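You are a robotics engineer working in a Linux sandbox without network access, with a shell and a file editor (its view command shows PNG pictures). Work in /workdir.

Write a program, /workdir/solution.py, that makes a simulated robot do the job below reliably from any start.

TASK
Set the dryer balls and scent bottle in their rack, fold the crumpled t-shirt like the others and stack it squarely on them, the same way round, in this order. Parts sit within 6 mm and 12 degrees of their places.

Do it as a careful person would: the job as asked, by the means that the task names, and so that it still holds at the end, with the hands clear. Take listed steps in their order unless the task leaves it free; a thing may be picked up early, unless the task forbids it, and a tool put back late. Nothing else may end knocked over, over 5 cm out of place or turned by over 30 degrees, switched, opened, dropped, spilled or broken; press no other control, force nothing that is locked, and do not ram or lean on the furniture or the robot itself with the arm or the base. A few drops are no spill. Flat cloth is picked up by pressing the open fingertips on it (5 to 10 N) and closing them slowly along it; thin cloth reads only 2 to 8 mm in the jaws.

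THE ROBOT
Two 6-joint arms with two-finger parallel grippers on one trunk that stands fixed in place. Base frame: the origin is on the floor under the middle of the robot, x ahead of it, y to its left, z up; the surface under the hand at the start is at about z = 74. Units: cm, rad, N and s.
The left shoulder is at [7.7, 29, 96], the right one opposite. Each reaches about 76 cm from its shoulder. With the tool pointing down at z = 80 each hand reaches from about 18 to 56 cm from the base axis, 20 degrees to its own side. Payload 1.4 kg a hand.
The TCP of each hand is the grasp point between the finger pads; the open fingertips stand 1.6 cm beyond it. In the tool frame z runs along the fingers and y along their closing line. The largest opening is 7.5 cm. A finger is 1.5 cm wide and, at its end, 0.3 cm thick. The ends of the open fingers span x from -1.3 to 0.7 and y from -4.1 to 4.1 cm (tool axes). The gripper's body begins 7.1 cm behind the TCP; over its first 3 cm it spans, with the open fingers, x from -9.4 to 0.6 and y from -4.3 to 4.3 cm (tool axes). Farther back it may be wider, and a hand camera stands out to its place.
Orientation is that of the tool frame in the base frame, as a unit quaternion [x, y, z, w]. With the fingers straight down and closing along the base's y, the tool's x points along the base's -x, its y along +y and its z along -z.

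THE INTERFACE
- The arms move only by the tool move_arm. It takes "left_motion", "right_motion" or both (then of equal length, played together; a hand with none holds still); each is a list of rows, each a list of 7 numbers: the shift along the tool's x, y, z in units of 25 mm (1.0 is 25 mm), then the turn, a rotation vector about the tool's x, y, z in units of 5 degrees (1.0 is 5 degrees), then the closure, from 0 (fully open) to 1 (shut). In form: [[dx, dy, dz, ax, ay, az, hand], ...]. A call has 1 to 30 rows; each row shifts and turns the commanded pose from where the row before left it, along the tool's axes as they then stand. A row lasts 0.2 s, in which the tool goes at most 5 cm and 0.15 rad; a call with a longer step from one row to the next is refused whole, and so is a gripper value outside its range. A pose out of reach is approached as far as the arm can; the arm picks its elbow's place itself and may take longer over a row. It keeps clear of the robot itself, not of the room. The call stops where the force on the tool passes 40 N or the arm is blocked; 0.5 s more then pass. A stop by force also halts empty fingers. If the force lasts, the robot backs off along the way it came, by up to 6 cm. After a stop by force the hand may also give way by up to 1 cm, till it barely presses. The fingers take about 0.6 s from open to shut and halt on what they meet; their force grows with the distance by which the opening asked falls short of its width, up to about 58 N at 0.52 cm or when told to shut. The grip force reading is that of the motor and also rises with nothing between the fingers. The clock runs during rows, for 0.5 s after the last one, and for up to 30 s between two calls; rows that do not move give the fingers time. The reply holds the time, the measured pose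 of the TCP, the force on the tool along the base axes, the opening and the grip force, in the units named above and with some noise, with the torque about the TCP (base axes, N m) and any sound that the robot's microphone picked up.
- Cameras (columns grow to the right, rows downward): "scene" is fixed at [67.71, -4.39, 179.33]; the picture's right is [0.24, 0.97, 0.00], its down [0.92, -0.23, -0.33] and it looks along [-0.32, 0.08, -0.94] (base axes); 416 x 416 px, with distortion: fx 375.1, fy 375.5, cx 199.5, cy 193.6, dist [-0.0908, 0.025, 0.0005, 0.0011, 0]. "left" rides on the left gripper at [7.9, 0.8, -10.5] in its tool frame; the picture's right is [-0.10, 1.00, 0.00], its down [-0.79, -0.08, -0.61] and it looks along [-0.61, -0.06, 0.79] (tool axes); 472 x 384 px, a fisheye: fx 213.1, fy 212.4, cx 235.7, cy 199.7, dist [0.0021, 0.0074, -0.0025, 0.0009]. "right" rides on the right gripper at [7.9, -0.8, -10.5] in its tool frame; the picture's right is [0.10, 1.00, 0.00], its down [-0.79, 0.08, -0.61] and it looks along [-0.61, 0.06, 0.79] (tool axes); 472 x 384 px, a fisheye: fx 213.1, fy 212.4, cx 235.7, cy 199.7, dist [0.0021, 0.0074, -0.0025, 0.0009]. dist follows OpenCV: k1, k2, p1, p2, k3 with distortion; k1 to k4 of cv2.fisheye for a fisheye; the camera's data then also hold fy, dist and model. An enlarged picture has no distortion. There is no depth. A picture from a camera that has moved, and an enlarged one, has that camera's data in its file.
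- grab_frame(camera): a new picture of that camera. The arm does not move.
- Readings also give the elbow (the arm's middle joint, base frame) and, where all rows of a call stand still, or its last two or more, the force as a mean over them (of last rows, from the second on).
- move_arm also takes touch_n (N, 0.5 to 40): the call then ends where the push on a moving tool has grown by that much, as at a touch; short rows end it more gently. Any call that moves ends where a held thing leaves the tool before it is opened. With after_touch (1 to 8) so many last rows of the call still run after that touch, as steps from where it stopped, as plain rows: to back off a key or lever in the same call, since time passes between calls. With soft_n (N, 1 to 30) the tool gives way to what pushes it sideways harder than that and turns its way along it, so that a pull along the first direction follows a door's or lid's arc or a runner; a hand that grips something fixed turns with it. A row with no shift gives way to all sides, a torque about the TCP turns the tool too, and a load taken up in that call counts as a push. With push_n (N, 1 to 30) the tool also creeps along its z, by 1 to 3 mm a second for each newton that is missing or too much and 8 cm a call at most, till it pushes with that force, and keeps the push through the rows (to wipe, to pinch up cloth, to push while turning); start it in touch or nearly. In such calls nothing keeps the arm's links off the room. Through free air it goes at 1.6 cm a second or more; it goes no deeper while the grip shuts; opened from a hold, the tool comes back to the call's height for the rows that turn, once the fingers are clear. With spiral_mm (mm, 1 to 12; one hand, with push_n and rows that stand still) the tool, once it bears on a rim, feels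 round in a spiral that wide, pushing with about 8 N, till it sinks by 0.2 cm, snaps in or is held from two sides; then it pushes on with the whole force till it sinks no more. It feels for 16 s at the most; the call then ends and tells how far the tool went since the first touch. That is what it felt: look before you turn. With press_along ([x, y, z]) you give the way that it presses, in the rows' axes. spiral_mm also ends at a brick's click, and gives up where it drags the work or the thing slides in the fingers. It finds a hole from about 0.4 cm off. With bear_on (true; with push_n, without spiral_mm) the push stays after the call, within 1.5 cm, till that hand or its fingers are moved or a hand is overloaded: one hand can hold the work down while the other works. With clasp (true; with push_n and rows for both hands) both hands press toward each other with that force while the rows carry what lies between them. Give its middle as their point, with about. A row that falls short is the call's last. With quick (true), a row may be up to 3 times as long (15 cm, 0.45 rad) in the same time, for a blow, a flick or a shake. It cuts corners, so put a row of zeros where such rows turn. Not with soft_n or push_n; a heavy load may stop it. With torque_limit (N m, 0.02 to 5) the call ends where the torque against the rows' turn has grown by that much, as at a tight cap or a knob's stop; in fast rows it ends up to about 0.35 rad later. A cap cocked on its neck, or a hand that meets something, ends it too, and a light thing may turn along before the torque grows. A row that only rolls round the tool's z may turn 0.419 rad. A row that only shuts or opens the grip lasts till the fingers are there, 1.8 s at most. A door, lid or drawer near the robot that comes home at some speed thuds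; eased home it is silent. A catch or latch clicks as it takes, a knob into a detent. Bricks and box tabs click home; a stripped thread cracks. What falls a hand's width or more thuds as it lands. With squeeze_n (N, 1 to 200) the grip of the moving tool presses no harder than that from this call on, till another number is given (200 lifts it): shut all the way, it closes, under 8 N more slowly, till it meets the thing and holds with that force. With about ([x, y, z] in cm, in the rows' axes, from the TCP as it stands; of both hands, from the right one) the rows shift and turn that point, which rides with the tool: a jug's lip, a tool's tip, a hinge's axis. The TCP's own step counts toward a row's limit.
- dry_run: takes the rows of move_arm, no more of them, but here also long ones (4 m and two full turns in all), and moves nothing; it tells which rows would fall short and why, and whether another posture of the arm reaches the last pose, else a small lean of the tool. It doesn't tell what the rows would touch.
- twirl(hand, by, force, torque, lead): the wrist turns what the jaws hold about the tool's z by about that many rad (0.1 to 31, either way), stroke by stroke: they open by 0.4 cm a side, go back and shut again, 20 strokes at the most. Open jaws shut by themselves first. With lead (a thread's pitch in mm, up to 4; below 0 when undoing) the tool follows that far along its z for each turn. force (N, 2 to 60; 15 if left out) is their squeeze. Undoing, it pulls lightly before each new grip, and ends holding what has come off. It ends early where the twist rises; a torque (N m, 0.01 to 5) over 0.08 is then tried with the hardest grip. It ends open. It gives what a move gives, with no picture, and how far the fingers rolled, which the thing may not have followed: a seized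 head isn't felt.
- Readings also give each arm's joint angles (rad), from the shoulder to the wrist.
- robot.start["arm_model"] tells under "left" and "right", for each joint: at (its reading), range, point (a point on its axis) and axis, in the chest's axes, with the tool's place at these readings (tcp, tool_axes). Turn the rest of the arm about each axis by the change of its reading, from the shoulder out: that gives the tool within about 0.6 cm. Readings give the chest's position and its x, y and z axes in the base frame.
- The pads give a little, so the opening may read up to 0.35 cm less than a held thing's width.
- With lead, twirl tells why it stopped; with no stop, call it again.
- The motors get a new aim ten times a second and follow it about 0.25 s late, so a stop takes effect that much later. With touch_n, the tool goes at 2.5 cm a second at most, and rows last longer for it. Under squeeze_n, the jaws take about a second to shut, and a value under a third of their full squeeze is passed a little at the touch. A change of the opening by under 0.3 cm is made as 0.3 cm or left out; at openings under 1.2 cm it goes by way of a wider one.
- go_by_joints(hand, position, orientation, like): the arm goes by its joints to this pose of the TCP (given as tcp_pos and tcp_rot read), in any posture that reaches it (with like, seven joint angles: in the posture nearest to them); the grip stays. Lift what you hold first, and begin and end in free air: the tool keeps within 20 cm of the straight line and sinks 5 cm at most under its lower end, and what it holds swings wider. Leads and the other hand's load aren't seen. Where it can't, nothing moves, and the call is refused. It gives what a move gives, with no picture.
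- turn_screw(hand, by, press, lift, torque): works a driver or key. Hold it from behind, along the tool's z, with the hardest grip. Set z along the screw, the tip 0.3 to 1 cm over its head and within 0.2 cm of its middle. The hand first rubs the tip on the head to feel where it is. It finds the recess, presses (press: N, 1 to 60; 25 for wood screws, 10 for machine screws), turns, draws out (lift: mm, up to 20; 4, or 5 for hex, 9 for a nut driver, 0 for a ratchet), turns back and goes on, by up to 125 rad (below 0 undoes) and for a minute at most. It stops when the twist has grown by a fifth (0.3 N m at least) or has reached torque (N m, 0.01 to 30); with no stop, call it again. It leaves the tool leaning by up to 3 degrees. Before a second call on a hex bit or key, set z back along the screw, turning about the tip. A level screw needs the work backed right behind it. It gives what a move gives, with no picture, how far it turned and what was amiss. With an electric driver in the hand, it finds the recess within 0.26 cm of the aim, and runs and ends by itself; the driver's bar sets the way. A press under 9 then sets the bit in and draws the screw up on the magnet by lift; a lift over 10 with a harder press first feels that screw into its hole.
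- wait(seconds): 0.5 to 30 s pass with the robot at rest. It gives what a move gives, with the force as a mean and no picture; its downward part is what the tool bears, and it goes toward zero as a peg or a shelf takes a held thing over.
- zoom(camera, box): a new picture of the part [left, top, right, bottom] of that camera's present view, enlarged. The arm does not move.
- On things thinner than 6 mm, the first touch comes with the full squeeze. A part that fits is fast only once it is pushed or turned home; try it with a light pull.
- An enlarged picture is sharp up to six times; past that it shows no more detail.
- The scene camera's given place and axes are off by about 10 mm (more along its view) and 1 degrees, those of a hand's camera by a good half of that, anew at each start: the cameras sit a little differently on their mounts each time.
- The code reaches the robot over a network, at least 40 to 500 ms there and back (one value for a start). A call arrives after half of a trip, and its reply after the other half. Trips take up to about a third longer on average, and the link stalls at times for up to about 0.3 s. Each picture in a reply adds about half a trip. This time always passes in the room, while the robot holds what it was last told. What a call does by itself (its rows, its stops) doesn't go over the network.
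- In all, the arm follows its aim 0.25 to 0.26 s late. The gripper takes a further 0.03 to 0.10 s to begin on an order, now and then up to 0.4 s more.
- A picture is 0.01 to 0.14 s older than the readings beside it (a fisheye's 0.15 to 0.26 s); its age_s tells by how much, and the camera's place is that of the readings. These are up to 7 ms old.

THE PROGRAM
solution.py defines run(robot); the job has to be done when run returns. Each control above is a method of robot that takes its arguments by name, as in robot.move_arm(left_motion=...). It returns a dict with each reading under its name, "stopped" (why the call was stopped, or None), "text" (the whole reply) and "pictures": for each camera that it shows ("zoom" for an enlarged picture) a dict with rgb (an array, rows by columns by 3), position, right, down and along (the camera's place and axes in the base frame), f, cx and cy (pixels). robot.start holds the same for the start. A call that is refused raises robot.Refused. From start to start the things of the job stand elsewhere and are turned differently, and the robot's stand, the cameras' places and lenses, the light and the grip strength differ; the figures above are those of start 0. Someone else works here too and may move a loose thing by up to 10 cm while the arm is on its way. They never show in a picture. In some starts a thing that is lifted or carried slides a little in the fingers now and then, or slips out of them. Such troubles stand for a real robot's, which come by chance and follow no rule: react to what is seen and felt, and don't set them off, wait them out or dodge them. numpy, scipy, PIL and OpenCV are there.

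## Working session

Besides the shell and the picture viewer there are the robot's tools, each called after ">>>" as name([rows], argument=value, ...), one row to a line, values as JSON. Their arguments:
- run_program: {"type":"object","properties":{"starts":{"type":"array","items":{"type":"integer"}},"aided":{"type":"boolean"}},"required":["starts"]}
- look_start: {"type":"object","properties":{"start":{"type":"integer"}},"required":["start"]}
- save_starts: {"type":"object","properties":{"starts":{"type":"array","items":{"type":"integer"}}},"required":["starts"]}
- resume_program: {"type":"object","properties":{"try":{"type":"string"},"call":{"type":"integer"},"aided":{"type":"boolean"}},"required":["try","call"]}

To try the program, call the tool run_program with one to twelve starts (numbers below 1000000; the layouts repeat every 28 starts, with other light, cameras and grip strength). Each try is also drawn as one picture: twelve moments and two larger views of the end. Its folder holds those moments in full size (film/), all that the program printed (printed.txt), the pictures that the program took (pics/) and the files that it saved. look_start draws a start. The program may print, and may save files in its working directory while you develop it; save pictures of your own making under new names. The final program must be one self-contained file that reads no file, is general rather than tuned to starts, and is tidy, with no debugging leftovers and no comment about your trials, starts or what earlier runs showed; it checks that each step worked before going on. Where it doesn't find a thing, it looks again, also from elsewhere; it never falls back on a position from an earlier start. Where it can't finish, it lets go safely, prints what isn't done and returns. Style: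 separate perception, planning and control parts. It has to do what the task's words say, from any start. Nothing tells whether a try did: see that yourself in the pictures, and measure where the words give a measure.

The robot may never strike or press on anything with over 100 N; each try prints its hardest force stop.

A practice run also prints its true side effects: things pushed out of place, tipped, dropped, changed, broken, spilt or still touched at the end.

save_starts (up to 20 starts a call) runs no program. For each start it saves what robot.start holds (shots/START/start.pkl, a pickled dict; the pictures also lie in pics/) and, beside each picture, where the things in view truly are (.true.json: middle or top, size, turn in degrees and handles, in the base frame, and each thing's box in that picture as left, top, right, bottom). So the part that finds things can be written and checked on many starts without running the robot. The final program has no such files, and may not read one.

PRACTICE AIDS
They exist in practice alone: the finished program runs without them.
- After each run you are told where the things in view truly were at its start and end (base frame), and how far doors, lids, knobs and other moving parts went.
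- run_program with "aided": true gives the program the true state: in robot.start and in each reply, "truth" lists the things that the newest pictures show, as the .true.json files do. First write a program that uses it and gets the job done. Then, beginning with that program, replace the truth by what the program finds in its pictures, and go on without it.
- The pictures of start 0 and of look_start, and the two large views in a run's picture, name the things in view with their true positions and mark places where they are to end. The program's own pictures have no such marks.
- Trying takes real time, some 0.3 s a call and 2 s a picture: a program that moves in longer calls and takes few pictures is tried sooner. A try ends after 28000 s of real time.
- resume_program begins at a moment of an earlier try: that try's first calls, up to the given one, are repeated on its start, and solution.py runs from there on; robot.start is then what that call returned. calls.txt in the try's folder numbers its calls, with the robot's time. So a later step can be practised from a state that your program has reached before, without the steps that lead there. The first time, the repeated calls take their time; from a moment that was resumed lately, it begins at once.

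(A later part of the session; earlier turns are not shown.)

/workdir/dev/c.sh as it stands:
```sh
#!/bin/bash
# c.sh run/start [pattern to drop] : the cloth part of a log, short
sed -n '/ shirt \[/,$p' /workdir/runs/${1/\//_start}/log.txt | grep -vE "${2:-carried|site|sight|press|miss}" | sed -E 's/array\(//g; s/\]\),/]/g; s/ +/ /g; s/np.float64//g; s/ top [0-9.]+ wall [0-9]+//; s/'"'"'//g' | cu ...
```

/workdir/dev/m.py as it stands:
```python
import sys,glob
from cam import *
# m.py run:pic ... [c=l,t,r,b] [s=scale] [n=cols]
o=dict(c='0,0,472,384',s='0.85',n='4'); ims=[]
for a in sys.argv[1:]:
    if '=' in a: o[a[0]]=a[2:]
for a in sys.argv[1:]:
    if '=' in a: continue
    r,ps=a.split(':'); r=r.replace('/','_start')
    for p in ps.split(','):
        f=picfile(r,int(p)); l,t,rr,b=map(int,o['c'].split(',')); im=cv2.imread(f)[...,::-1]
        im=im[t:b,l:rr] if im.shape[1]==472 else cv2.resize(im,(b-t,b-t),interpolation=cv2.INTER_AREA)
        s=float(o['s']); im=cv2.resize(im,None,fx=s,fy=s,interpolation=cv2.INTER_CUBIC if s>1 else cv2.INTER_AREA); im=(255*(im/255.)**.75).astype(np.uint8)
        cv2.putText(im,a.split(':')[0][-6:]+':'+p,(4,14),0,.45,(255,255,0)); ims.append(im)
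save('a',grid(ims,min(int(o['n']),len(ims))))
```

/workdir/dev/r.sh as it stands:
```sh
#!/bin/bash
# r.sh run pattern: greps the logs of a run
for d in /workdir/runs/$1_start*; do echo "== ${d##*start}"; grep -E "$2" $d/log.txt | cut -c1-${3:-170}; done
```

View /workdir/view/a.png

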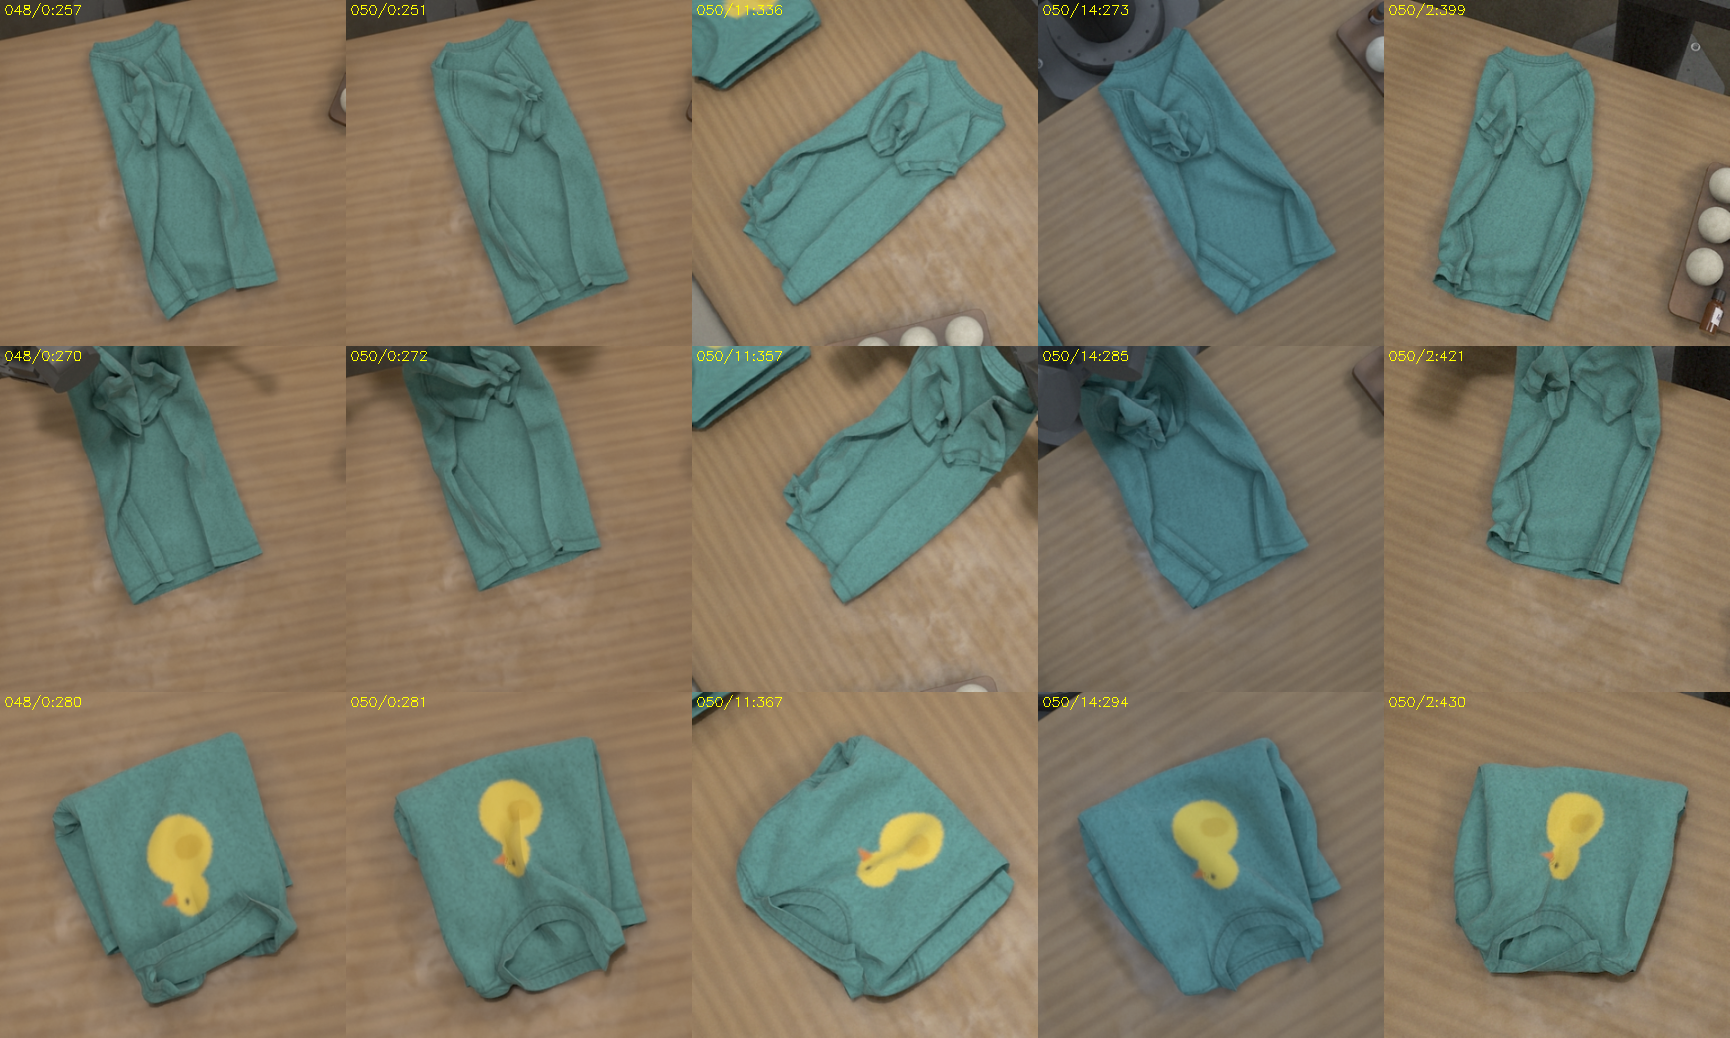

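```bash
cd /workdir; dev/r.sh 052 'SHORT|STOP' 400 | sed -E 's/array\(//g; s/\]\)/]/g; s/ +/ /g; s/'"'"'//g; s/out of reach, approached as far as the arm can//; s/; the commanded pose is now the measured one//; s/\(the readings are from after the stop\)//' | cut -c1-210; for s in 14 18 23; do echo "=== $s"; dev/c.sh 052/$s 'carried|site|sight|press|miss|shut|dry|strip|crease|SHORT|STOP' 150 | sed '/flat? hem.*/!b' | sed -E 's/TRUE.*open ([0-9.]+).*/open \1/' | head -24; done
```

```text
== 0
278 437.8 !! STOP stopped in row 1 (left hand): the force on the tool passed its limit at 40 N  {left: [28.4, 1.8, 75.2], right: [ 32.1, -13.1, 76.2]}
== 1
== 11
== 14
202 323.2 !! SHORT {left hand : row 21 (row 21: the arm would meet the other arm; short by 0.5 cm and 0.0 rad)} {left: [56.3, 16.1, 87.9], right: [35.9, 6.9, 87.5]}
209 338.6 !! SHORT {left hand : row 22 (row 22: the arm would meet the other arm; short by 3.0 cm and 0.017 rad)} {left: [56.5, 15.7, 87.2], right: [36. , 6.9, 84.3]}
== 18
356 482.0 !! SHORT {right hand : row 1 (row 1: the arm would meet the other arm; short by 2.4 cm and 0.0 rad)} {left: [ 35.7, -10.6, 76.1], right: [ 36.2, -19.7, 75.2]}
358 483.9 !! SHORT {right hand : row 1 (row 1: the arm would meet the other arm; short by 1.5 cm and 0.0 rad)} {left: [ 35.7, -10.4, 76.3], right: [ 36.1, -19.6, 75.4]}
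523 757.2 !! STOP stopped in row 3 (right hand): the held thing left the tool {right: [ 30.8, -27.1, 80. ]}
== 22
160 269.7 !! SHORT {right hand : row 2 (row 2: the arm would meet the other arm; short by 0.6 cm and 0.0 rad)} {left: [37.9, 4.1, 78.2], right: [30.9, -4.7, 79.9]}
== 23
163 260.0 !! SHORT {right hand : row 2 (row 2: the arm would meet the other arm; short by 1.6 cm and 0.0 rad)} {left: [ 42.4, -15.1, 76.3], right: [ 41.8, -27.2, 76.4]}
165 262.3 !! SHORT {right hand : row 2 (row 2: the arm would meet the other arm; short by 1.0 cm and 0.0 rad)} {left: [ 41.8, -14.2, 77.7], right: [ 41. , -27.1, 79.9]}
205 336.9 !! SHORT {right hand : row 2 (row 2: the arm would meet the other arm; short by 1.9 cm and 0.0 rad)} {left: [27.9, 4.7, 79.9], right: [ 30. , -16.4, 78.4]}
226 376.6 !! STOP stopped in row 2 (left hand): the arm was blocked (arm near the other arm) {left: [29.6, 4.1, 78. ], right: [ 30.7, -16.3, 77.3]}
227 377.5 !! SHORT {left hand : row 1 (row 1: the arm would meet the other arm; short by 2.2 cm and 0.122 rad)} {left: [29.3, 4.4, 78. ], right: [ 29.4, -16.9, 79. ]}
245 416.1 !! SHORT {right hand : row 22 (row 22: the arm would meet the other arm; short by 0.6 cm and 0.017 rad)} {left: [29.7, 3. , 77.4], right: [ 32.1, -15.8, 77.4]}
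260 437.7 !! SHORT {left hand : row 23 (row 23: the arm would meet the other arm; short by 1.2 cm and 0.0 rad), right hand out of reach, approached as far as the arm can: row 23 (row 23: the arm would meet the 
279 477.6 !! STOP stopped in row 2 (left hand): the arm was blocked (arm near the other arm) {left: [29.4, 3.5, 77.3], right: [ 31. , -16. , 77.2]}
280 478.6 !! STOP stopped in row 2 (left hand): the arm was blocked (arm near the other arm) {left: [29.3, 3.5, 77.5], right: [ 30.9, -16. , 77.4]}
281 479.6 !! STOP stopped in row 2 (left hand): the arm was blocked (arm near the other arm) {left: [29.3, 3.5, 77.5], right: [ 30.9, -16. , 77.5]}
301 519.6 !! SHORT {left hand : row 1 (row 1: the arm would meet the other arm; short by 1.2 cm and 0.035 rad)} {left: [28.2, 4.9, 77.9], right: [ 29.6, -16.1, 79.3]}
== 26
154 227.5 !! STOP stopped in row 10 (right hand): the arm was blocked {right: [ 21. , -56.4, 95.8]}
200 291.1 !! STOP stopped in row 20 (right hand): the arm was blocked {left: [22.9, 57. , 94.8], right: [ 23.7, -56.2, 95.5]}
244 358.6 !! STOP stopped in row 3 (right hand): the arm was blocked {right: [ 20.5, -56.3, 96.3]}
261 385.3 !! STOP stopped in row 24 (right hand): the arm was blocked {right: [ 23.4, -56.4, 95.7]}
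262 386.4 !! STOP stopped in row 1 (right hand): the arm was blocked {right: [ 22.3, -56.4, 95.6]}
313 458.4 !! SHORT {left hand : row 3 (row 3: the arm would meet the other arm; short by 2.0 cm and 0.0 rad)} {left: [29.9, 3.3, 77.6], right: [ 31.7, -11. , 76. ]}
334 491.2 !! SHORT {left hand : row 2 (row 2: the arm would meet the other arm; short by 0.6 cm and 0.0 rad)} {left: [30.2, 3.2, 77.4], right: [ 31.6, -11.2, 76. ]}
355 522.6 !! SHORT {left hand : row 2 (row 2: the arm would meet the other arm; short by 0.4 cm and 0.0 rad)} {left: [29.9, 3.2, 77.4], right: [ 31.7, -11.3, 76. ]}
== 3
== 4
232 353.0 !! STOP stopped in row 26 (right hand): the arm was blocked {left: [21.3, 57. , 95.6], right: [ 22. , -56.8, 95.7]}
278 421.2 !! STOP stopped in row 3 (right hand): the arm was blocked {right: [ 20.8, -56.4, 96. ]}
351 521.4 !! STOP stopped in row 1 (right hand): the force on the tool passed its limit at 40 N  {left: [28.7, 7.7, 75.3], right: [29.7, -7.3, 76. ]}
== 5
== 6
384 677.9 !! SHORT {left hand : row 3 (row 3: the arm would meet the other arm; short by 1.3 cm and 0.07 rad), right hand out of reach, approached as far as the arm can: row 3 (row 3: the arm would meet the oth
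387 684.0 !! SHORT {right hand : row 1 (row 1: joint 4 at its end (1 is at the shoulder); short by 0.8 cm and 0.0 rad)} {left: [53.7, -3. , 87.8], right: [ 56.1, -15.2, 86.2]}
=== 14
178 273.8 shirt [ 56.4 -15. ] area 319 collar [62.1 -7.9] 228 0.51 body 230 2.61 False open 0.22
179 273.8 pinch {left: ([52.2, -4.3] 2, 24, 0.6), right: ([ 46.8, -17.1] -67, 0, 0.9)}
200 314.9 shirt [52.9 -3.6] area 1117 collar [44.1 13.8] 300 0.12 body 297 1.35 False open 0.73
201 314.9 pinch {left: ([55.9, 16. ] -4, 12, 0.8), right: ([36.2, 4.9] 60, 0, 1.0)}
202 323.2 PRINT Spreading the shirt: the arm fell short of a pose.
207 330.2 shirt [52.9 -3.6] area 1117 collar [44.1 13.8] 300 0.12 body -63 1.35 False open 0.73
208 330.2 pinch {left: ([55.9, 16. ] -4, 12, 0.8), right: ([36.2, 4.9] 60, 0, 1.0)}
209 338.6 PRINT Spreading the shirt: the arm fell short of a pose.
214 345.7 shirt [52.9 -3.6] area 1117 collar [44.1 13.8] 300 0.12 body 297 1.34 False open 0.73
247 345.7 pinch {left: ([ 36.6, -11.6] -18, 24, 0.7), right: ([ 50.3, -23.9] -3, 12, 0.8)}
259 384.4 taut at 24.37466847074066
265 395.8 shirt [52.1 -3.1] area 1149 collar [37.3 9.5] 316 0.36 body 288 0.79 True open 0.75
266 395.8 pinch {left: ([31.5, -1.9] -54, 0, 1.0), right: ([ 43.5, -25.4] 0, 0, 1.0)}
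284 431.2 shirt [53.9 -3.4] area 1249 collar [ 40.1 -16.6] 24 0.57 body 283 0.68 False open 0.82
296 431.2 pinch {left: ([60.3, 16.7] 2, 24, 0.7), right: ([38.6, 11. ] 55, 31, 0.6)}
315 475.5 shirt [52.1 -6.4] area 1290 collar [ 31. -12.9] 14 0.25 body 372 0.63 False open 0.84
315 475.5 flat? hem [41.2 42.3 44.2 44.4 44.4] sides [14.9 15.1 14.8 15. 14.7 14.7 14.1 14.5] area 1290
317 475.5 pinch {left: ([67.2, 11.2] -4, 44, 0.2)}
340 511.0 PRINT Folding a side in: the hands cannot reach the shirt.
342 511.0 PRINT Folding a side in: the hands cannot reach the shirt.
344 511.0 PRINT Folding a side in: the hands cannot reach the shirt.
344 511.0 PRINT Not done: folding a side in did not work
=== 18
195 286.6 shirt [ 41.3 -24.3] area 323 collar [ 47.2 -17.4] 228 0.53 body 230 2.61 False open 0.22
196 286.6 pinch {left: ([ 37. , -13.6] 0, 12, 0.6), right: ([ 31.7, -26.2] 268, 0, 0.8)}
223 331.2 shirt [ 50.5 -19.1] area 1001 collar [ 51.5 -38. ] 76 0.28 body 267 1.49 False open 0.65
236 331.2 pinch {left: ([35.8, -7.4] 233, 0, 0.9), right: ([ 36.8, -29.1] -30, 0, 1.0)}
262 372.6 taut at 25.868042355184716
268 384.2 shirt [ 49.5 -20.8] area 1027 collar [51.3 -2.2] 270 0.35 body 83 1.68 True open 0.66
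299 384.2 pinch {left: ([56.4, -3.6] -13, 31, 0.6), right: ([35.1, -8.2] 272, -24, 0.3)}
310 416.0 taut at 25.368050743276417
316 428.1 shirt [ 50.5 -19.8] area 1197 collar [53.8 0.4] 260 0.40 body 249 1.23 False open 0.77
317 428.1 pinch {left: ([36.3, -9.4] -48, 12, 0.9), right: ([ 32.2, -30.2] -66, 0, 0.9)}
329 450.3 taut at 30.39666383550966
335 461.5 shirt [ 52.5 -18.9] area 1111 collar [35.6 -8.3] 334 0.43 body 276 0.99 True open 0.71
345 461.5 pinch {left: ([ 35.1, -11. ] 40, 31, 0.5), right: ([ 36., -21.] -1, -12, 0.3)}
356 482.0 PRINT Spreading the shirt: the arm fell short of a pose.
358 483.9 PRINT Letting the shirt go: the arm fell short of a pose.
363 491.1 shirt [ 52.4 -19. ] area 1113 collar [35.7 -8.1] 334 0.39 body 276 0.98 True open 0.71
364 491.1 pinch {left: ([ 36.1, -21.2] -24, 38, 0.4), right: ([ 40.3, -36.5] -34, 0, 1.0)}
390 531.7 shirt [ 49.4 -19.9] area 1175 collar [39.2 -1.8] 294 0.22 body 279 0.63 False open 0.76
391 531.7 pinch {left: ([51.1, -1. ] -12, 24, 0.5), right: ([ 30.9, -10. ] 54, 0, 0.9)}
407 567.9 shirt [ 48.9 -19. ] area 1206 collar [ 29. -24.3] 12 0.12 body 16 1.18 False open 0.78
407 567.9 flat? hem [37.1 39.7 41.7 41.8 43. ] sides [14.6 12.1 14.1 13.4 14.1 14.6 14.1 14.6] area 1206
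408 567.9 pinch {left: ([ 30.4, -12.7] 248, 0, 0.9), right: ([ 35.2, -34.5] -46, 0, 0.9)}
425 606.0 shirt [ 49.3 -19.4] area 1255 collar [ 28.3 -22.8] 5 0.12 body 14 0.65 False open 0.81
425 606.0 flat? hem [42.2 41.3 41.2 41.2 41.6] sides [15.6 14.2 15.4 15.1 14.9 15.4 14.4 15.9] area 1255
=== 23
153 240.6 shirt [ 50.4 -24.4] area 309 collar [ 54.1 -16.5] 244 0.55 body 244 2.61 False open 0.22
154 240.6 pinch {left: ([ 43.4, -15.6] 5, 38, 0.2), right: ([ 41.8, -29.4] -60, -12, 0.5)}
163 260.0 PRINT Spreading the shirt: the arm fell short of a pose.
165 262.3 PRINT Letting the shirt go: the arm fell short of a pose.
170 269.9 shirt [ 50.1 -24.2] area 316 collar [ 54.1 -16.3] 243 0.54 body 244 2.59 False open 0.22
171 269.9 pinch {left: ([ 43.2, -15.2] 8, 31, 0.3), right: ([ 41.3, -28.8] -47, 0, 0.4)}
191 307.2 shirt [ 52.5 -11.1] area 1138 collar [41.4 5.2] 308 0.16 body 310 1.40 False open 0.74
192 307.2 pinch {left: ([52.8, 8.8] 8, 12, 0.8), right: ([35.3, -4.7] 67, 0, 1.0)}
205 336.9 PRINT Spreading the shirt: the arm fell short of a pose.
210 345.0 shirt [48.6 -5.1] area 1297 collar [26.7 -7.5] 7 0.14 body 5 0.39 False open 0.84
213 345.0 pinch {left: ([29.4, 4. ] 57, 12, 0.7), right: ([ 32.3, -18.2] -238, 0, 0.9)}
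227 377.5 PRINT Spreading the shirt: the arm fell short of a pose.
232 385.5 shirt [49.3 -5.1] area 1318 collar [26.5 -7.7] 6 0.22 body 365 0.59 False open 0.85
234 385.5 pinch {left: ([29.8, 4.3] 59, 0, 0.8), right: ([ 32. , -17.9] -252, 0, 0.9)}
245 416.1 PRINT Spreading the shirt: the arm fell short of a pose.
252 426.3 shirt [48.8 -5. ] area 1330 collar [26.7 -8.2] 8 0.22 body 8 0.44 False open 0.86
259 426.3 pinch {left: ([ 28.2, -13.1] -309, 0, -0.6), right: ([ 34.7, -22.4] -34, 24, 0.6)}
260 437.7 PRINT Spreading the shirt: the arm fell short of a pose.
265 445.1 shirt [48.8 -5. ] area 1330 collar [26.7 -8.2] 8 0.22 body 368 0.44 False open 0.86
266 445.1 pinch {left: ([29.3, 3.5] 67, 0, 0.8), right: ([ 32.3, -18.5] -246, 0, 0.9)}
281 479.6 PRINT Spreading the shirt: the arm was stopped in row 2 (left hand): the arm was blocked (arm near the other arm).
286 487.7 shirt [48.5 -4.5] area 1336 collar [26.3 -8. ] 8 0.25 body 368 0.48 False open 0.86
288 487.7 pinch {left: ([28.8, 3.4] 61, 12, 0.7), right: ([ 32.1, -18.3] -237, 0, 0.8)}
301 519.6 PRINT Spreading the shirt: the arm fell short of a pose.
```

```bash
cd /workdir/dev; A=""; for s in 0 1 3 4 5 6 11 14 18 22 23 26; do n=$(grep "flat?" ../runs/052_start$s/log.txt | tail -1 | awk '{print $1}'); A="$A 052/$s:$n"; done; python m.py $A n=6 s=0.8 c=0,0,384,384
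```

```text
(no output)
```

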